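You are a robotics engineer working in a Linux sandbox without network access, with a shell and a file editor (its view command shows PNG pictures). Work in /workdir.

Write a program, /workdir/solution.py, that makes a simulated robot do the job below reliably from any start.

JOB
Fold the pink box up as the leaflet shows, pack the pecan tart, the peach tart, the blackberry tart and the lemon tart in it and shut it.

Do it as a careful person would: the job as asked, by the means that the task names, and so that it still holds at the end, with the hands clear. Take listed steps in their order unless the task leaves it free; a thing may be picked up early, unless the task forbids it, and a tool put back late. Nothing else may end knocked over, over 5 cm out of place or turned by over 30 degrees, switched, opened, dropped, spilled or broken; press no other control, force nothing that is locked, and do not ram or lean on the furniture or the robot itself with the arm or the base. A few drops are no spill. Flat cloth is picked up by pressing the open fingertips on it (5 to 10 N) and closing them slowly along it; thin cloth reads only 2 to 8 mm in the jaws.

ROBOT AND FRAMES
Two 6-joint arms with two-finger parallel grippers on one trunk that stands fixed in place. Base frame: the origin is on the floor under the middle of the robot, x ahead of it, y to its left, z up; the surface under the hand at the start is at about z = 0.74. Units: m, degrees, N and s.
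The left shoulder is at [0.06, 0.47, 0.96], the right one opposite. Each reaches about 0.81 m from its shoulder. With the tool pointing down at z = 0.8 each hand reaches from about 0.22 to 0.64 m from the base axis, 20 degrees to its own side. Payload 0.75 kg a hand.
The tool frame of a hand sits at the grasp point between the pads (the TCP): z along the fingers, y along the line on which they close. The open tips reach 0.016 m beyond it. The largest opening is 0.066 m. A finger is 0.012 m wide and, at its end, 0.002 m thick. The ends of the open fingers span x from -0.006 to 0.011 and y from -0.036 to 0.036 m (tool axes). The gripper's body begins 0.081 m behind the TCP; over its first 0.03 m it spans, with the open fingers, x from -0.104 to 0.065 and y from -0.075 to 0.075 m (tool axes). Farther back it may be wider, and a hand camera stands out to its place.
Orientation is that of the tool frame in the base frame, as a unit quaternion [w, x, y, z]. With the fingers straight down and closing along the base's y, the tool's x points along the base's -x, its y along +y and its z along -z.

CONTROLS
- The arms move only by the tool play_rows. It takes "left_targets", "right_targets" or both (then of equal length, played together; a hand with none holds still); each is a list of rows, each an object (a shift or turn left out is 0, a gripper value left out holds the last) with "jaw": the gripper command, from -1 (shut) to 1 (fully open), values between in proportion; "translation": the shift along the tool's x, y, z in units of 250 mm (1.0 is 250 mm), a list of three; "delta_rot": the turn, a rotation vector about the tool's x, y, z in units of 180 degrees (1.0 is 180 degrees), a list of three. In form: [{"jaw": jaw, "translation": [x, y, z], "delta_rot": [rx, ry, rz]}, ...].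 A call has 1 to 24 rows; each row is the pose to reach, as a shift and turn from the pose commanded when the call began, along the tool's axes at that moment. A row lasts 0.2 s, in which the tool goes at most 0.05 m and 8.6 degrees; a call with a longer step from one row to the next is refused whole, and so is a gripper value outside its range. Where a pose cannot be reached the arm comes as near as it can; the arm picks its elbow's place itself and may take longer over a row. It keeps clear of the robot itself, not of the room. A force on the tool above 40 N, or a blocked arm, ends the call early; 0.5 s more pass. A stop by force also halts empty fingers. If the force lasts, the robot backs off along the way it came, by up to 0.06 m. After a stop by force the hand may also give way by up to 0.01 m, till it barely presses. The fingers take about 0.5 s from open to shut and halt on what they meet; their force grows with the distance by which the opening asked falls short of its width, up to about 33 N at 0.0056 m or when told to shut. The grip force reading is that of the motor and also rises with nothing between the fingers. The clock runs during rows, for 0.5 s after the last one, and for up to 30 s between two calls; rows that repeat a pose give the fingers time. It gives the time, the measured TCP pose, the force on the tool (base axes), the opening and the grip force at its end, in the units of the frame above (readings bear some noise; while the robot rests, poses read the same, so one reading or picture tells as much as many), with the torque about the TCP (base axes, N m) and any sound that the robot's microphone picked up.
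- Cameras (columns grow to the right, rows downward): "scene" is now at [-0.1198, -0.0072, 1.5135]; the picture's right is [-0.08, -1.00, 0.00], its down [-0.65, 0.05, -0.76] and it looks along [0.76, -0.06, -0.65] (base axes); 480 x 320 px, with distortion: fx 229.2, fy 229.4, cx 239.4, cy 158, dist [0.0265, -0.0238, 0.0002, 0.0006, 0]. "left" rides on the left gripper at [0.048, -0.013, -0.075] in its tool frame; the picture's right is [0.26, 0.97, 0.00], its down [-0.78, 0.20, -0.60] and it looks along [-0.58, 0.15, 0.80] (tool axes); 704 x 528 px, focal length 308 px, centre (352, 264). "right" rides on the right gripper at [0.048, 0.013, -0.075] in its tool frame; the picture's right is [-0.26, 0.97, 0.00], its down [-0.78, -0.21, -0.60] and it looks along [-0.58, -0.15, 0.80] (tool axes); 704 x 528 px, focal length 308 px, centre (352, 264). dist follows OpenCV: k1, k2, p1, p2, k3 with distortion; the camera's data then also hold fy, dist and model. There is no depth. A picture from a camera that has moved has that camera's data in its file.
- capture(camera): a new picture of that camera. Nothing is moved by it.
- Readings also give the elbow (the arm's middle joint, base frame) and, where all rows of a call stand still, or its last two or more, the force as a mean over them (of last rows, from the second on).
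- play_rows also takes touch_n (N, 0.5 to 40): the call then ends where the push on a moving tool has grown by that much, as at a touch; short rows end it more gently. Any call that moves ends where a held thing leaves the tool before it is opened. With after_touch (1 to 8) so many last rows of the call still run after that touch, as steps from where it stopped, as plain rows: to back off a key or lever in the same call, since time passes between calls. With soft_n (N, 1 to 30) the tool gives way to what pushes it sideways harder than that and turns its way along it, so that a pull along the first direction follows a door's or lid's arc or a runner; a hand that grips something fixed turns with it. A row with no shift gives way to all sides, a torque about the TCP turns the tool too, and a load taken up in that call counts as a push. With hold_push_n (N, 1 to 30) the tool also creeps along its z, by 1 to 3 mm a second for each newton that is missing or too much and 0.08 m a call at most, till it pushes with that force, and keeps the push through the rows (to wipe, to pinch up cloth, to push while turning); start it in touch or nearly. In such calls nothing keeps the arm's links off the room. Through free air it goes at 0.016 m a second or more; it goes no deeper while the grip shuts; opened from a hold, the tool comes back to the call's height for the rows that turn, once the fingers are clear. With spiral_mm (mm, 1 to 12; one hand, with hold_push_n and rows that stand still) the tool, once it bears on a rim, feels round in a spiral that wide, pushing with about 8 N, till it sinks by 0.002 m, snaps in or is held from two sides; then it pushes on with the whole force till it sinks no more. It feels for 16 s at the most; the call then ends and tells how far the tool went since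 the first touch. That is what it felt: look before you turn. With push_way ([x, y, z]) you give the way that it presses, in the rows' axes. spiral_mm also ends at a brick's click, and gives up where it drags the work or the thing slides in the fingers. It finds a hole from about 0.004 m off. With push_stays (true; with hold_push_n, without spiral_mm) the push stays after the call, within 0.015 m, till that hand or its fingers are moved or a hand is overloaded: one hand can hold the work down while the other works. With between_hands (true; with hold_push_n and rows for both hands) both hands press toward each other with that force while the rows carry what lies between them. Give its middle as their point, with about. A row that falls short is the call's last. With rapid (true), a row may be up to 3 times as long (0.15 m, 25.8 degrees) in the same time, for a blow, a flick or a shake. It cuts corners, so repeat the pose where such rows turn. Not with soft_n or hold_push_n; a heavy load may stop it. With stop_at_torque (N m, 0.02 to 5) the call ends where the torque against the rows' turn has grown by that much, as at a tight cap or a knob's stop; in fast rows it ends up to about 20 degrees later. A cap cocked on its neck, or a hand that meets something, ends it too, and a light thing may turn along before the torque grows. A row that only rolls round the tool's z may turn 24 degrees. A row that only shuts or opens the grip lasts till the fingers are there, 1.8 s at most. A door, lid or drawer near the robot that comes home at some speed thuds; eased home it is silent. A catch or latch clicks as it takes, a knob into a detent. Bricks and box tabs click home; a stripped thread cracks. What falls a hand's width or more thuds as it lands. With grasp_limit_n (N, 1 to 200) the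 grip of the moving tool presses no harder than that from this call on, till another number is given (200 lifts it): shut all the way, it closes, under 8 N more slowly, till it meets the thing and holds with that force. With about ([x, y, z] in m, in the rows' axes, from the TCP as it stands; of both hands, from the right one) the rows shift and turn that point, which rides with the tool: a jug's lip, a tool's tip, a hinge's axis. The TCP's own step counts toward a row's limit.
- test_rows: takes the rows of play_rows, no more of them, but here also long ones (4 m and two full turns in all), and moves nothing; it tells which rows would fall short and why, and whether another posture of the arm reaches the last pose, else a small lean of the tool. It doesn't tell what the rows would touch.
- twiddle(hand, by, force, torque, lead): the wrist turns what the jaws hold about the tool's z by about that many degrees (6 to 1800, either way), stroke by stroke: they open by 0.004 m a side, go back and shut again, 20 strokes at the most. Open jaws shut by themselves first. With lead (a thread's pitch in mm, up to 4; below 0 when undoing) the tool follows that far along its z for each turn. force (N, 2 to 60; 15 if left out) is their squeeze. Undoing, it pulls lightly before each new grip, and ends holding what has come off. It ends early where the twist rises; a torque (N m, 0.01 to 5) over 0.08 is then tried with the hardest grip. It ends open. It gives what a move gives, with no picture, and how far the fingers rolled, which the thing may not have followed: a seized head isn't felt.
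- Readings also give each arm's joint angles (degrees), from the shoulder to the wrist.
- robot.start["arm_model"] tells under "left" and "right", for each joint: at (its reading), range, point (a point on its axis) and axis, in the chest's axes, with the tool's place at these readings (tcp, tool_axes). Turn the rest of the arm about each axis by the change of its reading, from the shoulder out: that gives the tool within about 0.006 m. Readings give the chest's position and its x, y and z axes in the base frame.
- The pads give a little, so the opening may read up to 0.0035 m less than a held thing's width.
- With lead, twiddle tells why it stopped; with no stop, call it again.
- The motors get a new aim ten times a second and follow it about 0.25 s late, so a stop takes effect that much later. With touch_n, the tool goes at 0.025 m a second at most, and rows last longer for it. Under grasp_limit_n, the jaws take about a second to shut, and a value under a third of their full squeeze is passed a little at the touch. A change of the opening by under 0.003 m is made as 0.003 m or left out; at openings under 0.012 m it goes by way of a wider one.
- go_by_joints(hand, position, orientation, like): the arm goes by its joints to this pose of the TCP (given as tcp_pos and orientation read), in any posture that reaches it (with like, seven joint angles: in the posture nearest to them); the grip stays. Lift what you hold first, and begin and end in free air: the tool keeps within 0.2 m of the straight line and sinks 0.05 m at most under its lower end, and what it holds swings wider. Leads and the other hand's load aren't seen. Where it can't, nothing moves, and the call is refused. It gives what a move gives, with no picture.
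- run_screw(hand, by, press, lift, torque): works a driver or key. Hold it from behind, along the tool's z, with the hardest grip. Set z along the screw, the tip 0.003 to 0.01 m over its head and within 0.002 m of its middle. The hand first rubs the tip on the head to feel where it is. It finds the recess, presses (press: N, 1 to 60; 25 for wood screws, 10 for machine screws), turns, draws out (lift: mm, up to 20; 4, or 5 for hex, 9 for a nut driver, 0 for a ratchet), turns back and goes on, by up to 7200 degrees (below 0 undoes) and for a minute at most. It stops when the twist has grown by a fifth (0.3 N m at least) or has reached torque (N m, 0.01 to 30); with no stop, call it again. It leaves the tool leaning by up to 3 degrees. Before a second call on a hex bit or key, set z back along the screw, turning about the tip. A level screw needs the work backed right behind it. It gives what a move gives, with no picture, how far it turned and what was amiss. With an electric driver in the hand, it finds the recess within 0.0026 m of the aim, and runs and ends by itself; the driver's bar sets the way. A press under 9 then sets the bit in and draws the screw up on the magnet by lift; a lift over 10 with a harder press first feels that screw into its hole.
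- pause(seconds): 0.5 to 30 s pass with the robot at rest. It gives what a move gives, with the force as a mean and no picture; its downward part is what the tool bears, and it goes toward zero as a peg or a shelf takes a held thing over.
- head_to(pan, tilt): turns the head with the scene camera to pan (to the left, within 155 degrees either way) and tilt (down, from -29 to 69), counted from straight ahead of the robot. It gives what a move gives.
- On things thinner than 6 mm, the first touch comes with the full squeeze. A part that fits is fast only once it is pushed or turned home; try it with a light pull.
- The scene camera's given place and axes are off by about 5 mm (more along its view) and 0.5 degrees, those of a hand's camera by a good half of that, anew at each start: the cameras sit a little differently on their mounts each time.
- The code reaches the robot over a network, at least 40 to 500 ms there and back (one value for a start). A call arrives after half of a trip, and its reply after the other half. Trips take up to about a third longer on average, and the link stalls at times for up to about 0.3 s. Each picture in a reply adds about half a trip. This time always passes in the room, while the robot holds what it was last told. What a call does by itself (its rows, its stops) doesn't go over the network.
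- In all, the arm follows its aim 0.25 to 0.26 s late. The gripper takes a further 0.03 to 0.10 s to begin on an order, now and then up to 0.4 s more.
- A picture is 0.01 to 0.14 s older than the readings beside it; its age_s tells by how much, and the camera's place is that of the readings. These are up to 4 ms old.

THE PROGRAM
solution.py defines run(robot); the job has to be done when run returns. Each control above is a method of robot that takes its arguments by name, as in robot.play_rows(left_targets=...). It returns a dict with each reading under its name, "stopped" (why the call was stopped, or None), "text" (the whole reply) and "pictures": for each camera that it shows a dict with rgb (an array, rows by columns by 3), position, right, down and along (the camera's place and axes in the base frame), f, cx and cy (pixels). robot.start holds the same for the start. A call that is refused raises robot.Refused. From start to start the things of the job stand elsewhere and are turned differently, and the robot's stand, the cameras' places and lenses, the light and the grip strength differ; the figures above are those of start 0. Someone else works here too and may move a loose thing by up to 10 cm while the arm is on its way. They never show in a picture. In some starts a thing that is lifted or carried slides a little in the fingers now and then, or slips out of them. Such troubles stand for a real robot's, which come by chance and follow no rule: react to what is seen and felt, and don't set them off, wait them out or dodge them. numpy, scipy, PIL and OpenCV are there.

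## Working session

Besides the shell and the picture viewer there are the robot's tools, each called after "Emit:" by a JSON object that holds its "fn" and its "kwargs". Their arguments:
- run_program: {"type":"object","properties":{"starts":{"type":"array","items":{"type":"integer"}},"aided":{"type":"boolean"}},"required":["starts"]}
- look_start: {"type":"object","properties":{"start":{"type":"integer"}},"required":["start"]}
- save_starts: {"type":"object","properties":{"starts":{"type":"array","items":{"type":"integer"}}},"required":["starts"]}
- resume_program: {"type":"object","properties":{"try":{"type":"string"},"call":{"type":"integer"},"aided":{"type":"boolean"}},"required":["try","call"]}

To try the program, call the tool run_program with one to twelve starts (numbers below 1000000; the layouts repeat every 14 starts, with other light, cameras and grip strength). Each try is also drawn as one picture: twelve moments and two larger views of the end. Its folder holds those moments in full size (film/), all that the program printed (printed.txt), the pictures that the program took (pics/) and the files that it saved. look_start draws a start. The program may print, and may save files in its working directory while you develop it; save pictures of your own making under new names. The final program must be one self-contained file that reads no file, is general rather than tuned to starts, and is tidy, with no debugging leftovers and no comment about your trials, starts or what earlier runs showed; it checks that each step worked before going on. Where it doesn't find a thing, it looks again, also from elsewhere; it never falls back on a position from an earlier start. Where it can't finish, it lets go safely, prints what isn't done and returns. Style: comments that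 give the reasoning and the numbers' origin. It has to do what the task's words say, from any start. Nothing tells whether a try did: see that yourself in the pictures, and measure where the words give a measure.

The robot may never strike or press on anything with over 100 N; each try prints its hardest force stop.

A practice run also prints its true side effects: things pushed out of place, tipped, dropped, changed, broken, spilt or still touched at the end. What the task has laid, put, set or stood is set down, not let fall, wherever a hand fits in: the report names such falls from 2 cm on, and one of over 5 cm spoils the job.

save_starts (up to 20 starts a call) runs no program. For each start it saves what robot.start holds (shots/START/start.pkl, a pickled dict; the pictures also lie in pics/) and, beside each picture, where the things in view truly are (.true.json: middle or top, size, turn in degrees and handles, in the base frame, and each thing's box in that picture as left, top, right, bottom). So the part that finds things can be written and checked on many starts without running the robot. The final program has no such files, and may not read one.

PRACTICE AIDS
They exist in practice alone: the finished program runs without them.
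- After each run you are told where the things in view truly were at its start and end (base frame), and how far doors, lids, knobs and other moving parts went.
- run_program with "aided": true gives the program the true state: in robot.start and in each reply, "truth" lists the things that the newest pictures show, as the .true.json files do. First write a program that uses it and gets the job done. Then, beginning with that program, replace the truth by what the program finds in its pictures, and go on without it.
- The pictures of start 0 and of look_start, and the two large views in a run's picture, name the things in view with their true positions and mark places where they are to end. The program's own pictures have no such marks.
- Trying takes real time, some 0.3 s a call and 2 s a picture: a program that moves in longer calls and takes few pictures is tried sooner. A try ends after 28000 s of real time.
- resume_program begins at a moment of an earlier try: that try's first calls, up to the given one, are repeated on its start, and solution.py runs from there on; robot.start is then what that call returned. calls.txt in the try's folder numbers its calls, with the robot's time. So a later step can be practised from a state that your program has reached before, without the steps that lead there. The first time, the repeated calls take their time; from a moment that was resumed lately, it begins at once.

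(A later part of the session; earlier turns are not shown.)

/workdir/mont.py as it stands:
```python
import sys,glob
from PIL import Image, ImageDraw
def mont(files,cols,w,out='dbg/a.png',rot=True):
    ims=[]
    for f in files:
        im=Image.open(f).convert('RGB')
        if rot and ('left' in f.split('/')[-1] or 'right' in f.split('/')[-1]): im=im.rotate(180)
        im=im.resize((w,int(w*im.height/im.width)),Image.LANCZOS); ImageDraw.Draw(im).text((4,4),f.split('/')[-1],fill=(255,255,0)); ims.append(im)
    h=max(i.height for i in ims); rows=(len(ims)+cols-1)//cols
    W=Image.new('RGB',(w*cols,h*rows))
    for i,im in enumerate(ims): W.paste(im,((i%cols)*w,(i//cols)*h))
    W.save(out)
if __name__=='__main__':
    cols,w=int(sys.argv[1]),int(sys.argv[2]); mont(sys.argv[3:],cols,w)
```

Emit:
{"fn": "run_program", "kwargs": {"starts": [54,59,63,75,45,82,85,53,65,67,70,79], "aided": true}}

```text
start 54: the program ran to its end; ended at 1464 s after 561 calls; force stops 2, the hardest at 40 N; side effects: none; picture: runs/098_start54/film.png
truly, at the start (base frame, m): pink box middle [0.474, 0.147, 0.741], turned 179.0 degrees; pecan tart middle [0.546, -0.256, 0.755], turned -116.0 degrees; pink box inside top [0.474, 0.146, 0.743], turned 179.0 degrees; peach tart middle [0.511, -0.33, 0.755], turned -79.0 degrees; blackberry tart middle [0.628, -0.295, 0.755], turned -42.0 degrees; lemon tart middle [0.592, -0.369, 0.755], turned -5.0 degrees; pink box right back ear middle [0.37, 0.042, 0.741], turned to 0.0 degrees (shut 90.0, open 0.0); pink box right lid wing middle [0.378, -0.063, 0.741], turned to 0.0 degrees (shut 90.0, open 0.0); pink box right side middle [0.371, 0.149, 0.741], turned to -0.0 degrees (shut 90.0, open 0.0); pink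 box back wall middle [0.472, 0.04, 0.741], turned to -0.0 degrees (shut 90.0, open 0.0); pink box lid middle [0.47, -0.062, 0.741], turned to 0.0 degrees (shut 90.0, open 0.0); small baking sheet middle [0.569, -0.313, 0.744], turned -116.0 degrees; pink box right front ear middle [0.373, 0.257, 0.741], turned to -0.0 degrees (shut 90.0, open 0.0); pink box left back ear middle [0.574, 0.039, 0.741], turned to 0.0 degrees (shut 90.0, open 0.0); pink box lid flap middle [0.468, -0.159, 0.741], turned to 0.0 degrees (shut 90.0, open 0.0); pink box left lid wing middle [0.562, -0.067, 0.741], turned to 0.0 degrees (shut 90.0, open 0.0)
truly, at the end (base frame, m): pink box middle [0.422, -0.038, 0.741], turned 2.0 degrees; pecan tart middle [0.453, -0.006, 0.754], turned 65.0 degrees; blackberry tart middle [0.392, -0.006, 0.754], turned 98.0 degrees; lemon tart middle [0.453, -0.069, 0.754], turned 122.0 degrees; small baking sheet middle [0.569, -0.313, 0.744], turned -116.0 degrees; pink box wall top middle [0.425, -0.117, 0.793], turned to 80.2 degrees (shut 90.0, open 0.0); pink box front wall middle [0.425, -0.12, 0.767], turned to 89.5 degrees (shut 90.0, open 0.0); pink box inner wall middle [0.424, -0.113, 0.768], turned to 98.8 degrees (shut 90.0, open 0.0); pink box lid flap middle [0.424, -0.109, 0.765], turned to 87.8 degrees (shut 90.0, open 0.0)
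truly, parts that move: pink box right back ear turns from 90 (shut) to 0 (open) degrees: 0 at the start, -37 to 141.1 on the way, 89.6 at the end; pink box right lid wing turns from 90 (shut) to 0 (open) degrees: 0 at the start, 0 to 158.8 on the way, 90.1 at the end; pink box right side turns from 90 (shut) to 0 (open) degrees: -0 at the start, -0 to 149.5 on the way, 89.5 at the end; pink box back wall turns from 90 (shut) to 0 (open) degrees: -0 at the start, -1.6 to 90 on the way, 90 at the end; pink box lid turns from 90 (shut) to 0 (open) degrees: 0 at the start, -1.6 to 92.4 on the way, 92.4 at the end; pink box right front ear turns from 90 (shut) to 0 (open) degrees: -0 at the start, -36.7 to 146.4 on the way, 89.6 at the end; pink box left back ear turns from 90 (shut) to 0 (open) degrees: 0 at the start, -11 to 154.4 on the way, 89.8 at the end; pink box lid flap turns from 90 (shut) to 0 (open) degrees: 0 at the start, 0 to 114.3 on the way, 87.8 at the end

start 59: the program ran to its end; ended at 1248 s after 573 calls; force stops 0; side effects: none; picture: runs/098_start59/film.png
truly, at the start (base frame, m): pink box middle [0.469, 0.258, 0.741], turned 24.0 degrees; pecan tart middle [0.511, -0.235, 0.755], turned -88.0 degrees; pink box inside top [0.468, 0.26, 0.743], turned 24.0 degrees; peach tart middle [0.514, -0.317, 0.755], turned -51.0 degrees; blackberry tart middle [0.601, -0.231, 0.755], turned -14.0 degrees; lemon tart middle [0.604, -0.313, 0.755], turned 23.0 degrees; pink box left front ear middle [0.419, 0.119, 0.741], turned to -0.0 degrees (shut 90.0, open 0.0); small baking sheet middle [0.558, -0.274, 0.744], turned -88.0 degrees; pink box left side middle [0.375, 0.217, 0.741], turned to -0.0 degrees (shut 90.0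, open 0.0); pink box wall top middle [0.524, 0.134, 0.741], turned to -0.0 degrees (shut 90.0, open 0.0); pink box front wall middle [0.512, 0.16, 0.741], turned to -0.0 degrees (shut 90.0, open 0.0); pink box inner wall middle [0.535, 0.108, 0.741], turned to 0.0 degrees (shut 90.0, open 0.0); pink box left back ear middle [0.333, 0.315, 0.741], turned to 0.0 degrees (shut 90.0, open 0.0); pink box right front ear middle [0.606, 0.201, 0.741], turned to -0.0 degrees (shut 90.0, open 0.0); pink box back wall middle [0.426, 0.356, 0.741], turned to -0.0 degrees (shut 90.0, open 0.0); pink box right side middle [0.563, 0.299, 0.741], turned to -0.0 degrees (shut 90.0, open 0.0)
truly, at the end (base frame, m): pink box middle [0.422, -0.04, 0.741], turned 1.0 degrees; pecan tart middle [0.452, -0.01, 0.754], turned -71.0 degrees; peach tart middle [0.392, -0.012, 0.754], turned 86.0 degrees; blackberry tart middle [0.452, -0.068, 0.754], turned 80.0 degrees; small baking sheet middle [0.558, -0.274, 0.744], turned -88.0 degrees; pink box wall top middle [0.424, -0.118, 0.793], turned to 80.9 degrees (shut 90.0, open 0.0); pink box front wall middle [0.424, -0.122, 0.767], turned to 89.5 degrees (shut 90.0, open 0.0); pink box inner wall middle [0.424, -0.115, 0.768], turned to 98.2 degrees (shut 90.0, open 0.0); pink box lid flap middle [0.424, -0.11, 0.765], turned to 86.0 degrees (shut 90.0, open 0.0)
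truly, parts that move: pink box left front ear turns from 90 (shut) to 0 (open) degrees: -0 at the start, -26.3 to 146.3 on the way, 89.6 at the end; pink box left side turns from 90 (shut) to 0 (open) degrees: -0 at the start, -0 to 146.2 on the way, 89.6 at the end; pink box wall top turns from 90 (shut) to 0 (open) degrees: -0 at the start, -0.1 to 97.9 on the way, 80.9 at the end; pink box front wall turns from 90 (shut) to 0 (open) degrees: -0 at the start, -0.1 to 90.5 on the way, 89.5 at the end; pink box inner wall turns from 90 (shut) to 0 (open) degrees: 0 at the start, 0 to 110.1 on the way, 98.2 at the end; pink box left back ear turns from 90 (shut) to 0 (open) degrees: 0 at the start, -26.2 to 152.1 on the way, 89.5 at the end; pink box right front ear turns from 90 (shut) to 0 (open) degrees: -0 at the start, -56.8 to 150.1 on the way, 89.6 at the end; pink box back wall turns from 90 (shut) to 0 (open) degrees: -0 at the start, -1.2 to 89 on the way, 88.6 at the end

start 63: the program ran to its end; ended at 1181 s after 540 calls; force stops 1, the hardest at 40 N; side effects: none; picture: runs/098_start63/film.png
truly, at the start (base frame, m): pink box middle [0.421, 0.044, 0.741], turned 46.0 degrees; pecan tart middle [0.345, -0.341, 0.755], turned -8.0 degrees; pink box inside top [0.42, 0.046, 0.743], turned 46.0 degrees; peach tart middle [0.426, -0.352, 0.755], turned 29.0 degrees; blackberry tart middle [0.357, -0.252, 0.755], turned 66.0 degrees; lemon tart middle [0.438, -0.263, 0.755], turned 103.0 degrees; pink box left side middle [0.35, -0.029, 0.741], turned to 0.0 degrees (shut 90.0, open 0.0); pink box left back ear middle [0.273, 0.045, 0.741], turned to 0.0 degrees (shut 90.0, open 0.0); pink box back wall middle [0.344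, 0.119, 0.741], turned to -0.0 degrees (shut 90.0, open 0.0); small baking sheet middle [0.392, -0.302, 0.744], turned -8.0 degrees; pink box left front ear middle [0.428, -0.104, 0.741], turned to -0.0 degrees (shut 90.0, open 0.0); pink box front wall middle [0.498, -0.03, 0.741], turned to -0.0 degrees (shut 90.0, open 0.0); pink box right side middle [0.492, 0.118, 0.741], turned to -0.0 degrees (shut 90.0, open 0.0); pink box left lid wing middle [0.204, 0.125, 0.741], turned to 0.0 degrees (shut 90.0, open 0.0); pink box right back ear middle [0.415, 0.192, 0.741], turned to 0.0 degrees (shut 90.0, open 0.0); pink box wall top middle [0.519, -0.05, 0.741], turned to -0.0 degrees (shut 90.0, open 0.0)
truly, at the end (base frame, m): pink box middle [0.419, -0.036, 0.741], turned 1.0 degrees; pecan tart middle [0.388, -0.005, 0.754], turned 114.0 degrees; peach tart middle [0.445, -0.006, 0.754], turned 43.0 degrees; blackberry tart middle [0.451, -0.062, 0.754], turned 170.0 degrees; small baking sheet middle [0.392, -0.302, 0.744], turned -8.0 degrees; pink box wall top middle [0.421, -0.115, 0.793], turned to 81.7 degrees (shut 90.0, open 0.0); pink box front wall middle [0.421, -0.118, 0.767], turned to 89.5 degrees (shut 90.0, open 0.0); pink box inner wall middle [0.421, -0.111, 0.768], turned to 97.5 degrees (shut 90.0, open 0.0); pink box lid flap middle [0.421, -0.106, 0.771], turned to 87.0 degrees (shut 90.0, open 0.0)
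truly, parts that move: pink box left side turns from 90 (shut) to 0 (open) degrees: 0 at the start, 0 to 145.6 on the way, 89.5 at the end; pink box left back ear turns from 90 (shut) to 0 (open) degrees: 0 at the start, -20 to 148.6 on the way, 89.4 at the end; pink box back wall turns from 90 (shut) to 0 (open) degrees: -0 at the start, -0.6 to 90.1 on the way, 87.5 at the end; pink box left front ear turns from 90 (shut) to 0 (open) degrees: -0 at the start, -19.7 to 147.4 on the way, 89.6 at the end; pink box front wall turns from 90 (shut) to 0 (open) degrees: -0 at the start, -0 to 90.6 on the way, 89.5 at the end; pink box right side turns from 90 (shut) to 0 (open) degrees: -0 at the start, -0 to 147.6 on the way, 90.5 at the end; pink box left lid wing turns from 90 (shut) to 0 (open) degrees: 0 at the start, 0 to 161.1 on the way, 90.6 at the end; pink box right back ear turns from 90 (shut) to 0 (open) degrees: 0 at the start, -28.9 to 153 on the way, 85.8 at the end

start 75: the program ran to its end; ended at 1324 s after 502 calls; force stops 1, the hardest at 40 N; side effects: none; picture: runs/098_start75/film.png
truly, at the start (base frame, m): pink box middle [0.477, 0.072, 0.741], turned -9.0 degrees; pecan tart middle [0.458, -0.381, 0.755], turned 41.0 degrees; pink box inside top [0.478, 0.074, 0.743], turned -9.0 degrees; peach tart middle [0.52, -0.328, 0.755], turned 78.0 degrees; blackberry tart middle [0.399, -0.313, 0.755], turned 115.0 degrees; lemon tart middle [0.461, -0.26, 0.755], turned 152.0 degrees; small baking sheet middle [0.459, -0.32, 0.744], turned 41.0 degrees; pink box left side middle [0.376, 0.088, 0.741], turned to -0.0 degrees (shut 90.0, open 0.0); pink box left front ear middle [0.36, -0.018, 0.741], turned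 to -0.0 degrees (shut 90.0, open 0.0); pink box front wall middle [0.461, -0.034, 0.741], turned to -0.0 degrees (shut 90.0, open 0.0); pink box wall top middle [0.456, -0.062, 0.741], turned to -0.0 degrees (shut 90.0, open 0.0); pink box left back ear middle [0.393, 0.194, 0.741], turned to 0.0 degrees (shut 90.0, open 0.0); pink box inner wall middle [0.452, -0.09, 0.741], turned to 0.0 degrees (shut 90.0, open 0.0); pink box back wall middle [0.494, 0.178, 0.741], turned to -0.0 degrees (shut 90.0, open 0.0); pink box right side middle [0.578, 0.056, 0.741], turned to -0.0 degrees (shut 90.0, open 0.0); pink box right front ear middle [0.561, -0.05, 0.741], turned to -0.0 degrees (shut 90.0, open 0.0)
truly, at the end (base frame, m): pink box middle [0.421, -0.039, 0.741], turned -1.0 degrees; pecan tart middle [0.392, -0.01, 0.754], turned -4.0 degrees; peach tart middle [0.45, -0.066, 0.754], turned -165.0 degrees; blackberry tart middle [0.45, -0.007, 0.754], turned 128.0 degrees; small baking sheet middle [0.459, -0.32, 0.744], turned 41.0 degrees; pink box wall top middle [0.42, -0.117, 0.793], turned to 81.8 degrees (shut 90.0, open 0.0); pink box front wall middle [0.42, -0.121, 0.767], turned to 89.5 degrees (shut 90.0, open 0.0); pink box inner wall middle [0.42, -0.113, 0.768], turned to 97.5 degrees (shut 90.0, open 0.0); pink box lid flap middle [0.421, -0.109, 0.765], turned to 86.3 degrees (shut 90.0, open 0.0)
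truly, parts that move: pink box left side turns from 90 (shut) to 0 (open) degrees: -0 at the start, -0 to 147.3 on the way, 89.5 at the end; pink box left front ear turns from 90 (shut) to 0 (open) degrees: -0 at the start, -24.7 to 149.3 on the way, 89.6 at the end; pink box front wall turns from 90 (shut) to 0 (open) degrees: -0 at the start, -0 to 90.5 on the way, 89.5 at the end; pink box wall top turns from 90 (shut) to 0 (open) degrees: -0 at the start, -0.1 to 98.8 on the way, 81.8 at the end; pink box left back ear turns from 90 (shut) to 0 (open) degrees: 0 at the start, -24.9 to 149.5 on the way, 89.5 at the end; pink box inner wall turns from 90 (shut) to 0 (open) degrees: 0 at the start, -0.1 to 110.1 on the way, 97.5 at the end; pink box back wall turns from 90 (shut) to 0 (open) degrees: -0 at the start, -0.9 to 90.5 on the way, 88.9 at the end; pink box right side turns from 90 (shut) to 0 (open) degrees: -0 at the start, -0 to 148 on the way, 91.1 at the end

start 45: the program ran to its end; ended at 1252 s after 535 calls; force stops 1, the hardest at 40 N; side effects: none; picture: runs/098_start45/film.png
truly, at the start (base frame, m): pink box middle [0.469, 0.258, 0.741], turned 24.0 degrees; pecan tart middle [0.511, -0.235, 0.755], turned -88.0 degrees; pink box inside top [0.468, 0.26, 0.743], turned 24.0 degrees; peach tart middle [0.514, -0.317, 0.755], turned -51.0 degrees; blackberry tart middle [0.601, -0.231, 0.755], turned -14.0 degrees; lemon tart middle [0.604, -0.313, 0.755], turned 23.0 degrees; pink box left front ear middle [0.419, 0.119, 0.741], turned to -0.0 degrees (shut 90.0, open 0.0); pink box left side middle [0.375, 0.217, 0.741], turned to -0.0 degrees (shut 90.0, open 0.0); pink box wall top middle [0.524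, 0.134, 0.741], turned to -0.0 degrees (shut 90.0, open 0.0); pink box front wall middle [0.512, 0.16, 0.741], turned to -0.0 degrees (shut 90.0, open 0.0); pink box inner wall middle [0.535, 0.108, 0.741], turned to 0.0 degrees (shut 90.0, open 0.0); small baking sheet middle [0.558, -0.274, 0.744], turned -88.0 degrees; pink box left back ear middle [0.333, 0.315, 0.741], turned to 0.0 degrees (shut 90.0, open 0.0); pink box right front ear middle [0.606, 0.201, 0.741], turned to -0.0 degrees (shut 90.0, open 0.0); pink box back wall middle [0.426, 0.356, 0.741], turned to -0.0 degrees (shut 90.0, open 0.0); pink box right side middle [0.563, 0.299, 0.741], turned to -0.0 degrees (shut 90.0, open 0.0)
truly, at the end (base frame, m): pink box middle [0.422, -0.038, 0.741], turned 0.0 degrees; pecan tart middle [0.39, -0.008, 0.754], turned 29.0 degrees; peach tart middle [0.451, -0.007, 0.754], turned 145.0 degrees; blackberry tart middle [0.45, -0.067, 0.754], turned -88.0 degrees; small baking sheet middle [0.558, -0.274, 0.744], turned -88.0 degrees; pink box wall top middle [0.423, -0.117, 0.793], turned to 80.6 degrees (shut 90.0, open 0.0); pink box front wall middle [0.423, -0.12, 0.767], turned to 89.5 degrees (shut 90.0, open 0.0); pink box inner wall middle [0.423, -0.113, 0.768], turned to 98.5 degrees (shut 90.0, open 0.0); pink box lid flap middle [0.423, -0.108, 0.77], turned to 86.7 degrees (shut 90.0, open 0.0)
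truly, parts that move: pink box left front ear turns from 90 (shut) to 0 (open) degrees: -0 at the start, -22.2 to 150.4 on the way, 89.6 at the end; pink box left side turns from 90 (shut) to 0 (open) degrees: -0 at the start, -0 to 146.6 on the way, 89.5 at the end; pink box wall top turns from 90 (shut) to 0 (open) degrees: -0 at the start, -0.1 to 98.8 on the way, 80.6 at the end; pink box front wall turns from 90 (shut) to 0 (open) degrees: -0 at the start, -0 to 90.6 on the way, 89.5 at the end; pink box inner wall turns from 90 (shut) to 0 (open) degrees: 0 at the start, 0 to 107.6 on the way, 98.5 at the end; pink box left back ear turns from 90 (shut) to 0 (open) degrees: 0 at the start, -22.5 to 140.9 on the way, 89.4 at the end; pink box right front ear turns from 90 (shut) to 0 (open) degrees: -0 at the start, -27.9 to 157.5 on the way, 89.6 at the end; pink box back wall turns from 90 (shut) to 0 (open) degrees: -0 at the start, -0.6 to 89.1 on the way, 87.6 at the end

start 82: the program ran to its end; ended at 1190 s after 551 calls; force stops 0; side effects: none; picture: runs/098_start82/film.png
truly, at the start (base frame, m): pink box middle [0.474, 0.147, 0.741], turned 179.0 degrees; pecan tart middle [0.546, -0.257, 0.755], turned -116.0 degrees; pink box inside top [0.474, 0.146, 0.743], turned 179.0 degrees; peach tart middle [0.511, -0.331, 0.755], turned -79.0 degrees; blackberry tart middle [0.627, -0.295, 0.755], turned -42.0 degrees; lemon tart middle [0.592, -0.369, 0.755], turned -5.0 degrees; pink box right back ear middle [0.37, 0.042, 0.741], turned to 0.0 degrees (shut 90.0, open 0.0); pink box right lid wing middle [0.378, -0.064, 0.741], turned to 0.0 degrees (shut 90.0, open 0.0); pink box lid flap middle [0.468, -0.159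, 0.741], turned to 0.0 degrees (shut 90.0, open 0.0); pink box right side middle [0.372, 0.149, 0.741], turned to -0.0 degrees (shut 90.0, open 0.0); small baking sheet middle [0.569, -0.313, 0.744], turned -116.0 degrees; pink box back wall middle [0.472, 0.04, 0.741], turned to -0.0 degrees (shut 90.0, open 0.0); pink box lid middle [0.47, -0.062, 0.741], turned to 0.0 degrees (shut 90.0, open 0.0); pink box right front ear middle [0.374, 0.257, 0.741], turned to -0.0 degrees (shut 90.0, open 0.0); pink box left lid wing middle [0.562, -0.067, 0.741], turned to 0.0 degrees (shut 90.0, open 0.0); pink box left back ear middle [0.574, 0.039, 0.741], turned to 0.0 degrees (shut 90.0, open 0.0)
truly, at the end (base frame, m): pink box middle [0.42, -0.041, 0.741], turned 1.0 degrees; pecan tart middle [0.389, -0.008, 0.754], turned 4.0 degrees; peach tart middle [0.449, -0.008, 0.754], turned 112.0 degrees; blackberry tart middle [0.449, -0.067, 0.754], turned -101.0 degrees; small baking sheet middle [0.569, -0.313, 0.744], turned -116.0 degrees; pink box wall top middle [0.421, -0.119, 0.793], turned to 81.3 degrees (shut 90.0, open 0.0); pink box front wall middle [0.422, -0.123, 0.767], turned to 89.5 degrees (shut 90.0, open 0.0); pink box inner wall middle [0.421, -0.116, 0.768], turned to 97.8 degrees (shut 90.0, open 0.0); pink box lid flap middle [0.421, -0.111, 0.765], turned to 86.2 degrees (shut 90.0, open 0.0)
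truly, parts that move: pink box right back ear turns from 90 (shut) to 0 (open) degrees: 0 at the start, -47 to 147.4 on the way, 89.5 at the end; pink box right lid wing turns from 90 (shut) to 0 (open) degrees: 0 at the start, 0 to 159.6 on the way, 89.4 at the end; pink box lid flap turns from 90 (shut) to 0 (open) degrees: 0 at the start, 0 to 114.9 on the way, 86.2 at the end; pink box right side turns from 90 (shut) to 0 (open) degrees: -0 at the start, -0 to 153.8 on the way, 89.6 at the end; pink box back wall turns from 90 (shut) to 0 (open) degrees: -0 at the start, -1.6 to 89.2 on the way, 88.8 at the end; pink box lid turns from 90 (shut) to 0 (open) degrees: 0 at the start, -2 to 93.7 on the way, 93.7 at the end; pink box right front ear turns from 90 (shut) to 0 (open) degrees: -0 at the start, -46.8 to 150.1 on the way, 89.6 at the end; pink box left lid wing turns from 90 (shut) to 0 (open) degrees: 0 at the start, 0 to 157 on the way, 88.4 at the end

start 85: the program ran to its end; ended at 1317 s after 612 calls; force stops 0; side effects: none; picture: runs/098_start85/film.png
truly, at the start (base frame, m): pink box middle [0.434, 0.19, 0.741], turned -159.0 degrees; pecan tart middle [0.645, -0.215, 0.755], turned -143.0 degrees; pink box inside top [0.435, 0.189, 0.743], turned -159.0 degrees; peach tart middle [0.58, -0.264, 0.755], turned -106.0 degrees; blackberry tart middle [0.699, -0.287, 0.755], turned -69.0 degrees; lemon tart middle [0.634, -0.336, 0.755], turned -32.0 degrees; pink box right back ear middle [0.378, 0.054, 0.741], turned to 0.0 degrees (shut 90.0, open 0.0); pink box right side middle [0.339, 0.153, 0.741], turned to -0.0 degrees (shut 90.0, open 0.0); pink box right lid wing middle [0.426, -0.041, 0.741],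 turned to 0.0 degrees (shut 90.0, open 0.0); pink box back wall middle [0.473, 0.091, 0.741], turned to -0.0 degrees (shut 90.0, open 0.0); pink box lid middle [0.511, -0.004, 0.741], turned to 0.0 degrees (shut 90.0, open 0.0); pink box right front ear middle [0.3, 0.253, 0.741], turned to -0.0 degrees (shut 90.0, open 0.0); pink box left back ear middle [0.568, 0.128, 0.741], turned to 0.0 degrees (shut 90.0, open 0.0); pink box front wall middle [0.395, 0.29, 0.741], turned to -0.0 degrees (shut 90.0, open 0.0); pink box left side middle [0.529, 0.228, 0.741], turned to -0.0 degrees (shut 90.0, open 0.0); pink box lid flap middle [0.546, -0.095, 0.741], turned to 0.0 degrees (shut 90.0, open 0.0)
truly, at the end (base frame, m): pink box middle [0.419, -0.037, 0.741], turned 2.0 degrees; pecan tart middle [0.445, -0.005, 0.754], turned -128.0 degrees; pink box inside top [0.419, -0.035, 0.743], turned 2.0 degrees; peach tart middle [0.384, -0.004, 0.754], turned -153.0 degrees; blackberry tart middle [0.449, -0.065, 0.754], turned -128.0 degrees; pink box wall top middle [0.421, -0.116, 0.793], turned to 80.8 degrees (shut 90.0, open 0.0); pink box front wall middle [0.421, -0.119, 0.767], turned to 89.5 degrees (shut 90.0, open 0.0); pink box inner wall middle [0.421, -0.112, 0.768], turned to 98.2 degrees (shut 90.0, open 0.0); pink box lid flap middle [0.421, -0.108, 0.766], turned to 87.4 degrees (shut 90.0, open 0.0); pink box right front ear middle [0.468, -0.114, 0.767], turned to 89.6 degrees (shut 90.0, open 0.0); small baking sheet middle [0.639, -0.275, 0.744], turned -143.0 degrees
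truly, parts that move: pink box right back ear turns from 90 (shut) to 0 (open) degrees: 0 at the start, -54 to 144.2 on the way, 89.6 at the end; pink box right side turns from 90 (shut) to 0 (open) degrees: -0 at the start, -0 to 155.7 on the way, 89.5 at the end; pink box right lid wing turns from 90 (shut) to 0 (open) degrees: 0 at the start, 0 to 157.3 on the way, 88 at the end; pink box back wall turns from 90 (shut) to 0 (open) degrees: -0 at the start, -1.7 to 90 on the way, 89.2 at the end; pink box lid turns from 90 (shut) to 0 (open) degrees: 0 at the start, -1.6 to 92.7 on the way, 92.7 at the end; pink box right front ear turns from 90 (shut) to 0 (open) degrees: -0 at the start, -54 to 153.8 on the way, 89.6 at the end; pink box left back ear turns from 90 (shut) to 0 (open) degrees: 0 at the start, -16.8 to 144.9 on the way, 89.6 at the end; pink box front wall turns from 90 (shut) to 0 (open) degrees: -0 at the start, -0 to 90.6 on the way, 89.5 at the end

start 53: the program ran to its end; ended at 1193 s after 561 calls; force stops 0; side effects: none; picture: runs/098_start53/film.png
truly, at the start (base frame, m): pink box middle [0.437, 0.082, 0.741], turned -7.0 degrees; pecan tart middle [0.542, -0.351, 0.755], turned 49.0 degrees; pink box inside top [0.437, 0.083, 0.743], turned -7.0 degrees; peach tart middle [0.597, -0.289, 0.755], turned 86.0 degrees; blackberry tart middle [0.475, -0.292, 0.755], turned 123.0 degrees; lemon tart middle [0.529, -0.23, 0.755], turned 160.0 degrees; pink box left front ear middle [0.323, -0.013, 0.741], turned to -0.0 degrees (shut 90.0, open 0.0); pink box left side middle [0.335, 0.094, 0.741], turned to -0.0 degrees (shut 90.0, open 0.0); pink box front wall middle [0.424, -0.025, 0.741], turned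 to -0.0 degrees (shut 90.0, open 0.0); pink box wall top middle [0.421, -0.054, 0.741], turned to -0.0 degrees (shut 90.0, open 0.0); pink box inner wall middle [0.417, -0.082, 0.741], turned to 0.0 degrees (shut 90.0, open 0.0); pink box left back ear middle [0.348, 0.2, 0.741], turned to 0.0 degrees (shut 90.0, open 0.0); pink box right front ear middle [0.525, -0.037, 0.741], turned to -0.0 degrees (shut 90.0, open 0.0); pink box back wall middle [0.449, 0.188, 0.741], turned to -0.0 degrees (shut 90.0, open 0.0); pink box right side middle [0.538, 0.07, 0.741], turned to -0.0 degrees (shut 90.0, open 0.0); small baking sheet middle [0.536, -0.291, 0.744], turned 49.0 degrees
truly, at the end (base frame, m): pink box middle [0.418, -0.037, 0.741], turned 1.0 degrees; pecan tart middle [0.382, -0.006, 0.754], turned -175.0 degrees; peach tart middle [0.443, -0.006, 0.754], turned 102.0 degrees; blackberry tart middle [0.446, -0.066, 0.754], turned -131.0 degrees; small baking sheet middle [0.536, -0.291, 0.744], turned 49.0 degrees; pink box wall top middle [0.42, -0.115, 0.793], turned to 81.1 degrees (shut 90.0, open 0.0); pink box front wall middle [0.42, -0.119, 0.767], turned to 89.5 degrees (shut 90.0, open 0.0); pink box inner wall middle [0.42, -0.111, 0.768], turned to 98.0 degrees (shut 90.0, open 0.0); pink box lid flap middle [0.419, -0.107, 0.771], turned to 87.1 degrees (shut 90.0, open 0.0)
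truly, parts that move: pink box left front ear turns from 90 (shut) to 0 (open) degrees: -0 at the start, -33.7 to 152.9 on the way, 89.6 at the end; pink box left side turns from 90 (shut) to 0 (open) degrees: -0 at the start, -0 to 148.6 on the way, 89.5 at the end; pink box front wall turns from 90 (shut) to 0 (open) degrees: -0 at the start, -0 to 90.5 on the way, 89.5 at the end; pink box wall top turns from 90 (shut) to 0 (open) degrees: -0 at the start, -0.1 to 97.8 on the way, 81.1 at the end; pink box inner wall turns from 90 (shut) to 0 (open) degrees: 0 at the start, -0.1 to 110.8 on the way, 98 at the end; pink box left back ear turns from 90 (shut) to 0 (open) degrees: 0 at the start, -33.6 to 149.3 on the way, 89.4 at the end; pink box right front ear turns from 90 (shut) to 0 (open) degrees: -0 at the start, -26.6 to 159.4 on the way, 89.6 at the end; pink box back wall turns from 90 (shut) to 0 (open) degrees: -0 at the start, -0.3 to 89.7 on the way, 87.5 at the end

start 65: the program ran to its end; ended at 1116 s after 508 calls; force stops 1, the hardest at 40 N; side effects: none; picture: runs/098_start65/film.png
truly, at the start (base frame, m): pink box middle [0.473, 0.034, 0.741], turned 7.0 degrees; pecan tart middle [0.4, -0.243, 0.755], turned -99.0 degrees; pink box inside top [0.473, 0.036, 0.743], turned 7.0 degrees; peach tart middle [0.388, -0.324, 0.755], turned -62.0 degrees; blackberry tart middle [0.489, -0.257, 0.755], turned -25.0 degrees; lemon tart middle [0.477, -0.338, 0.755], turned 12.0 degrees; pink box left side middle [0.372, 0.021, 0.741], turned to -0.0 degrees (shut 90.0, open 0.0); pink box left front ear middle [0.385, -0.085, 0.741], turned to -0.0 degrees (shut 90.0, open 0.0); pink box left back ear middle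 [0.359, 0.127, 0.741], turned to 0.0 degrees (shut 90.0, open 0.0); pink box front wall middle [0.486, -0.072, 0.741], turned to -0.0 degrees (shut 90.0, open 0.0); pink box back wall middle [0.46, 0.141, 0.741], turned to -0.0 degrees (shut 90.0, open 0.0); pink box wall top middle [0.49, -0.101, 0.741], turned to -0.0 degrees (shut 90.0, open 0.0); small baking sheet middle [0.438, -0.291, 0.744], turned -99.0 degrees; pink box inner wall middle [0.493, -0.129, 0.741], turned to 0.0 degrees (shut 90.0, open 0.0); pink box left lid wing middle [0.356, 0.234, 0.741], turned to 0.0 degrees (shut 90.0, open 0.0); pink box right side middle [0.574, 0.047, 0.741], turned to -0.0 degrees (shut 90.0, open 0.0)
truly, at the end (base frame, m): pink box middle [0.428, -0.039, 0.741], turned 1.0 degrees; pecan tart middle [0.399, -0.009, 0.754], turned 23.0 degrees; peach tart middle [0.455, -0.009, 0.754], turned 119.0 degrees; lemon tart middle [0.457, -0.067, 0.754], turned 132.0 degrees; small baking sheet middle [0.438, -0.291, 0.744], turned -99.0 degrees; pink box wall top middle [0.429, -0.117, 0.793], turned to 80.9 degrees (shut 90.0, open 0.0); pink box front wall middle [0.429, -0.121, 0.767], turned to 89.5 degrees (shut 90.0, open 0.0); pink box inner wall middle [0.429, -0.114, 0.768], turned to 98.2 degrees (shut 90.0, open 0.0); pink box lid flap middle [0.429, -0.11, 0.765], turned to 86.9 degrees (shut 90.0, open 0.0)
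truly, parts that move: pink box left side turns from 90 (shut) to 0 (open) degrees: -0 at the start, -0 to 144.3 on the way, 89.5 at the end; pink box left front ear turns from 90 (shut) to 0 (open) degrees: -0 at the start, -16.8 to 147.3 on the way, 89.6 at the end; pink box left back ear turns from 90 (shut) to 0 (open) degrees: 0 at the start, -17.1 to 149.3 on the way, 89.6 at the end; pink box front wall turns from 90 (shut) to 0 (open) degrees: -0 at the start, -0 to 90.6 on the way, 89.5 at the end; pink box back wall turns from 90 (shut) to 0 (open) degrees: -0 at the start, -0.2 to 89.4 on the way, 89.3 at the end; pink box wall top turns from 90 (shut) to 0 (open) degrees: -0 at the start, -0.1 to 98 on the way, 80.9 at the end; pink box inner wall turns from 90 (shut) to 0 (open) degrees: 0 at the start, -0.1 to 112.1 on the way, 98.2 at the end; pink box left lid wing turns from 90 (shut) to 0 (open) degrees: 0 at the start, 0 to 162 on the way, 90.2 at the end

start 67: the program ran to its end; ended at 1228 s after 539 calls; force stops 0; side effects: none; picture: runs/098_start67/film.png
truly, at the start (base frame, m): pink box middle [0.437, 0.082, 0.741], turned -7.0 degrees; pecan tart middle [0.542, -0.351, 0.755], turned 49.0 degrees; pink box inside top [0.437, 0.083, 0.743], turned -7.0 degrees; peach tart middle [0.597, -0.289, 0.755], turned 86.0 degrees; blackberry tart middle [0.475, -0.292, 0.755], turned 123.0 degrees; lemon tart middle [0.529, -0.23, 0.755], turned 160.0 degrees; pink box left side middle [0.335, 0.094, 0.741], turned to -0.0 degrees (shut 90.0, open 0.0); pink box left front ear middle [0.323, -0.013, 0.741], turned to -0.0 degrees (shut 90.0, open 0.0); pink box left back ear middle [0.348, 0.2, 0.741], turned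 to 0.0 degrees (shut 90.0, open 0.0); pink box front wall middle [0.424, -0.025, 0.741], turned to -0.0 degrees (shut 90.0, open 0.0); pink box wall top middle [0.421, -0.054, 0.741], turned to -0.0 degrees (shut 90.0, open 0.0); pink box back wall middle [0.449, 0.188, 0.741], turned to -0.0 degrees (shut 90.0, open 0.0); pink box inner wall middle [0.417, -0.082, 0.741], turned to 0.0 degrees (shut 90.0, open 0.0); pink box right side middle [0.538, 0.07, 0.741], turned to -0.0 degrees (shut 90.0, open 0.0); pink box right front ear middle [0.525, -0.037, 0.741], turned to -0.0 degrees (shut 90.0, open 0.0); pink box left lid wing middle [0.37, 0.303, 0.741], turned to 0.0 degrees (shut 90.0, open 0.0)
truly, at the end (base frame, m): pink box middle [0.416, -0.039, 0.741], turned 0.0 degrees; pecan tart middle [0.447, -0.009, 0.754], turned 64.0 degrees; peach tart middle [0.386, -0.009, 0.754], turned -138.0 degrees; blackberry tart middle [0.447, -0.067, 0.754], turned -132.0 degrees; small baking sheet middle [0.536, -0.291, 0.744], turned 49.0 degrees; pink box wall top middle [0.417, -0.117, 0.793], turned to 81.4 degrees (shut 90.0, open 0.0); pink box front wall middle [0.417, -0.121, 0.767], turned to 89.5 degrees (shut 90.0, open 0.0); pink box inner wall middle [0.417, -0.113, 0.768], turned to 97.7 degrees (shut 90.0, open 0.0); pink box lid flap middle [0.417, -0.109, 0.77], turned to 86.7 degrees (shut 90.0, open 0.0)
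truly, parts that move: pink box left side turns from 90 (shut) to 0 (open) degrees: -0 at the start, -0 to 146.9 on the way, 89.5 at the end; pink box left front ear turns from 90 (shut) to 0 (open) degrees: -0 at the start, -27.9 to 150.1 on the way, 89.6 at the end; pink box left back ear turns from 90 (shut) to 0 (open) degrees: 0 at the start, -27.9 to 145.8 on the way, 89.4 at the end; pink box front wall turns from 90 (shut) to 0 (open) degrees: -0 at the start, -0 to 90.6 on the way, 89.5 at the end; pink box wall top turns from 90 (shut) to 0 (open) degrees: -0 at the start, -0.1 to 98.8 on the way, 81.4 at the end; pink box back wall turns from 90 (shut) to 0 (open) degrees: -0 at the start, -0.2 to 90.5 on the way, 87.5 at the end; pink box inner wall turns from 90 (shut) to 0 (open) degrees: 0 at the start, -0.1 to 111.2 on the way, 97.7 at the end; pink box right side turns from 90 (shut) to 0 (open) degrees: -0 at the start, -0 to 146.7 on the way, 90.6 at the end

start 70: the program ran to its end; ended at 1205 s after 487 calls; force stops 0; side effects: none; picture: runs/098_start70/film.png
truly, at the start (base frame, m): pink box middle [0.462, 0.066, 0.741], turned 5.0 degrees; pecan tart middle [0.445, -0.363, 0.755], turned 66.0 degrees; pink box inside top [0.462, 0.068, 0.743], turned 5.0 degrees; peach tart middle [0.479, -0.288, 0.755], turned 103.0 degrees; blackberry tart middle [0.363, -0.325, 0.755], turned 140.0 degrees; lemon tart middle [0.397, -0.251, 0.755], turned 177.0 degrees; small baking sheet middle [0.421, -0.307, 0.744], turned 66.0 degrees; pink box left side middle [0.361, 0.057, 0.741], turned to -0.0 degrees (shut 90.0, open 0.0); pink box left front ear middle [0.37, -0.05, 0.741], turned to -0.0 degrees (shut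 90.0, open 0.0); pink box left back ear middle [0.351, 0.164, 0.741], turned to 0.0 degrees (shut 90.0, open 0.0); pink box inner wall middle [0.477, -0.098, 0.741], turned to 0.0 degrees (shut 90.0, open 0.0); pink box front wall middle [0.472, -0.041, 0.741], turned to -0.0 degrees (shut 90.0, open 0.0); pink box wall top middle [0.474, -0.07, 0.741], turned to -0.0 degrees (shut 90.0, open 0.0); pink box back wall middle [0.453, 0.173, 0.741], turned to -0.0 degrees (shut 90.0, open 0.0); pink box left lid wing middle [0.353, 0.27, 0.741], turned to 0.0 degrees (shut 90.0, open 0.0); pink box right side middle [0.564, 0.075, 0.741], turned to -0.0 degrees (shut 90.0, open 0.0)
truly, at the end (base frame, m): pink box middle [0.417, -0.042, 0.741], turned 1.0 degrees; pecan tart middle [0.445, -0.01, 0.754], turned 82.0 degrees; peach tart middle [0.386, -0.009, 0.754], turned 44.0 degrees; blackberry tart middle [0.449, -0.071, 0.754], turned -115.0 degrees; small baking sheet middle [0.421, -0.307, 0.744], turned 66.0 degrees; pink box wall top middle [0.419, -0.121, 0.793], turned to 80.0 degrees (shut 90.0, open 0.0); pink box front wall middle [0.419, -0.124, 0.767], turned to 89.5 degrees (shut 90.0, open 0.0); pink box inner wall middle [0.419, -0.117, 0.768], turned to 99.1 degrees (shut 90.0, open 0.0); pink box lid flap middle [0.419, -0.113, 0.765], turned to 86.3 degrees (shut 90.0, open 0.0)
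truly, parts that move: pink box left side turns from 90 (shut) to 0 (open) degrees: -0 at the start, -0 to 146 on the way, 89.6 at the end; pink box left front ear turns from 90 (shut) to 0 (open) degrees: -0 at the start, -26.4 to 153.3 on the way, 89.6 at the end; pink box left back ear turns from 90 (shut) to 0 (open) degrees: 0 at the start, -26.3 to 151.3 on the way, 89.5 at the end; pink box inner wall turns from 90 (shut) to 0 (open) degrees: 0 at the start, -0.1 to 113 on the way, 99.1 at the end; pink box front wall turns from 90 (shut) to 0 (open) degrees: -0 at the start, -0 to 90.9 on the way, 89.5 at the end; pink box wall top turns from 90 (shut) to 0 (open) degrees: -0 at the start, -0.1 to 98.9 on the way, 80 at the end; pink box back wall turns from 90 (shut) to 0 (open) degrees: -0 at the start, -0.2 to 88.8 on the way, 88.8 at the end; pink box left lid wing turns from 90 (shut) to 0 (open) degrees: 0 at the start, 0 to 159.5 on the way, 90 at the end

start 79: the program ran to its end; ended at 1423 s after 558 calls; force stops 0; side effects: none; picture: runs/098_start79/film.png
truly, at the start (base frame, m): pink box middle [0.473, 0.034, 0.741], turned 7.0 degrees; pecan tart middle [0.4, -0.243, 0.755], turned -99.0 degrees; pink box inside top [0.473, 0.036, 0.743], turned 7.0 degrees; peach tart middle [0.388, -0.324, 0.755], turned -62.0 degrees; blackberry tart middle [0.489, -0.257, 0.755], turned -25.0 degrees; lemon tart middle [0.477, -0.338, 0.755], turned 12.0 degrees; pink box left side middle [0.372, 0.021, 0.741], turned to -0.0 degrees (shut 90.0, open 0.0); pink box left front ear middle [0.385, -0.085, 0.741], turned to -0.0 degrees (shut 90.0, open 0.0); pink box left back ear middle [0.359, 0.127, 0.741], turned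 to 0.0 degrees (shut 90.0, open 0.0); small baking sheet middle [0.438, -0.291, 0.744], turned -99.0 degrees; pink box front wall middle [0.486, -0.072, 0.741], turned to -0.0 degrees (shut 90.0, open 0.0); pink box back wall middle [0.46, 0.141, 0.741], turned to -0.0 degrees (shut 90.0, open 0.0); pink box wall top middle [0.49, -0.101, 0.741], turned to -0.0 degrees (shut 90.0, open 0.0); pink box left lid wing middle [0.356, 0.234, 0.741], turned to 0.0 degrees (shut 90.0, open 0.0); pink box inner wall middle [0.493, -0.129, 0.741], turned to 0.0 degrees (shut 90.0, open 0.0); pink box lid middle [0.447, 0.242, 0.741], turned to 0.0 degrees (shut 90.0, open 0.0)
truly, at the end (base frame, m): pink box middle [0.422, -0.04, 0.741], turned 1.0 degrees; pecan tart middle [0.389, -0.009, 0.754], turned -154.0 degrees; peach tart middle [0.452, -0.009, 0.754], turned -62.0 degrees; lemon tart middle [0.451, -0.07, 0.754], turned 132.0 degrees; small baking sheet middle [0.438, -0.291, 0.744], turned -99.0 degrees; pink box wall top middle [0.423, -0.118, 0.793], turned to 80.5 degrees (shut 90.0, open 0.0); pink box front wall middle [0.423, -0.122, 0.767], turned to 89.5 degrees (shut 90.0, open 0.0); pink box inner wall middle [0.423, -0.115, 0.768], turned to 98.6 degrees (shut 90.0, open 0.0); pink box lid flap middle [0.423, -0.11, 0.768], turned to 86.0 degrees (shut 90.0, open 0.0)
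truly, parts that move: pink box left side turns from 90 (shut) to 0 (open) degrees: -0 at the start, -0 to 143.9 on the way, 89.6 at the end; pink box left front ear turns from 90 (shut) to 0 (open) degrees: -0 at the start, -20.9 to 149.5 on the way, 89.6 at the end; pink box left back ear turns from 90 (shut) to 0 (open) degrees: 0 at the start, -20.9 to 146.4 on the way, 89.4 at the end; pink box front wall turns from 90 (shut) to 0 (open) degrees: -0 at the start, -0 to 90.7 on the way, 89.5 at the end; pink box back wall turns from 90 (shut) to 0 (open) degrees: -0 at the start, -1 to 87.9 on the way, 87.6 at the end; pink box wall top turns from 90 (shut) to 0 (open) degrees: -0 at the start, -0.1 to 98.2 on the way, 80.5 at the end; pink box left lid wing turns from 90 (shut) to 0 (open) degrees: 0 at the start, 0 to 158.5 on the way, 89.8 at the end; pink box inner wall turns from 90 (shut) to 0 (open) degrees: 0 at the start, -0.1 to 111.1 on the way, 98.6 at the end
```

```bash
cd /workdir; mkdir -p old/v098; cp p*.py old/v098/; for d in runs/098_*; do echo == $d; grep -E "TROUBLE|GAVE|Error|File|END" $d/log.txt | cut -c1-200; awk '/DONE turn in the back ears/{f=1} /DONE set the box/{f=0} f&&/ tipped /{match($0,/BW=[-0-9]+/);b=substr($0,RSTART,RLENGTH); match($0,/TILT[0-9]+/); t=substr($0,RSTART,RLENGTH); match($0,/F\[[^]]*\] w[0-9.]+/); printf "%s %s %s | ",b,t,substr($0,RSTART,RLENGTH)} /DONE raise the back|DONE set the box/{match($0,/BW=[-0-9]+/);printf "rest %s | ",substr($0,RSTART+3,RLENGTH-3)}' $d/log.txt; echo; grep -E "STOP" $d/log.txt | grep -v "left the tool" | cut -c1-120; done; python3 mont.py 4 480 runs/098_*/c*_end.png
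```

```text
== runs/098_start45
#535 END  (422.0 -38.0 0.0) FW=90 WT=81 IW=98 FL=87
BW=81 TILT81 F[0 0 9] w9.1 | rest 29 | rest 23 | 
   STOP 104 stopped in row 24 (left hand): the force on the tool passed its limit at 40 N (the readings are from after t
== runs/098_start53
#561 END  (418.0 -37.0 1.0) FW=90 WT=81 IW=98 FL=87
BW=82 TILT82 F[2 0 9] w9.2 | rest 30 | rest 26 | 
== runs/098_start54
#561 END  (422.0 -38.0 2.0) FW=90 WT=80 IW=99 FL=88
BW=82 TILT82 F[-1  0 11] w9.0 | rest 31 | rest 25 | 
   STOP 55 stopped in row 2 (left hand): the force on the tool passed its limit at 40 N (the readings are from after the
   STOP 133 stopped in row 21 (left hand): the force on the tool passed its limit at 40 N (the readings are from after t
== runs/098_start59
TROUBLE #130 : the box is not as it should be @ raise_sides stand_up look
#573 END  (422.0 -40.0 1.0) FW=90 WT=81 IW=98 FL=86
BW=80 TILT80 F[ 0  0 12] w9.7 | rest 30 | rest 25 | 
== runs/098_start63
#540 END  (419.0 -36.0 1.0) FW=90 WT=82 IW=98 FL=87
BW=83 TILT83 F[ 1  0 10] w8.8 | rest 30 | rest 26 | 
   STOP 136 stopped in row 18 (left hand): the force on the tool passed its limit at 40 N (the readings are from after t
== runs/098_start65
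#508 END  (428.0 -39.0 1.0) FE+=90 FW=90 WT=81 IW=98 FL=87
BW=83 TILT83 F[0 0 9] w8.9 | rest 29 | rest 26 | 
   STOP 128 stopped in row 20 (left hand): the force on the tool passed its limit at 40 N (the readings are from after t
== runs/098_start67
#539 END  (416.0 -39.0 0.0) FW=90 WT=81 IW=98 FL=87
BW=82 TILT82 F[ 1  0 10] w8.9 | rest 30 | rest 25 | 
== runs/098_start70
#487 END  (417.0 -42.0 1.0) FE-=90 FW=90 WT=80 IW=99 FL=86
BW=84 TILT83 F[1 1 9] w8.7 | rest 31 | rest 26 | 
== runs/098_start75
#502 END  (421.0 -39.0 -1.0) FW=90 WT=82 IW=98 FL=86
BW=84 TILT84 F[1 0 9] w8.7 | rest 32 | rest 28 | 
   STOP 114 stopped in row 24 (left hand): the force on the tool passed its limit at 40 N (the readings are from after t
== runs/098_start79
#558 END  (422.0 -40.0 1.0) FE-=90 FW=90 WT=80 IW=99 FL=86
BW=83 TILT82 F[0 0 9] w8.6 | rest 30 | rest 26 | 
== runs/098_start82
#551 END  (420.0 -41.0 1.0) FE+=90 FW=90 WT=81 IW=98 FL=86
BW=81 TILT81 F[ 1  0 11] w9.0 | rest 29 | rest 24 | 
== runs/098_start85
#612 END  (419.0 -37.0 2.0) FE+=90 FE-=90 FW=90 WT=81 IW=98 FL=87
BW=82 TILT82 F[2 0 9] w9.0 | rest 29 | rest 24 | 
```

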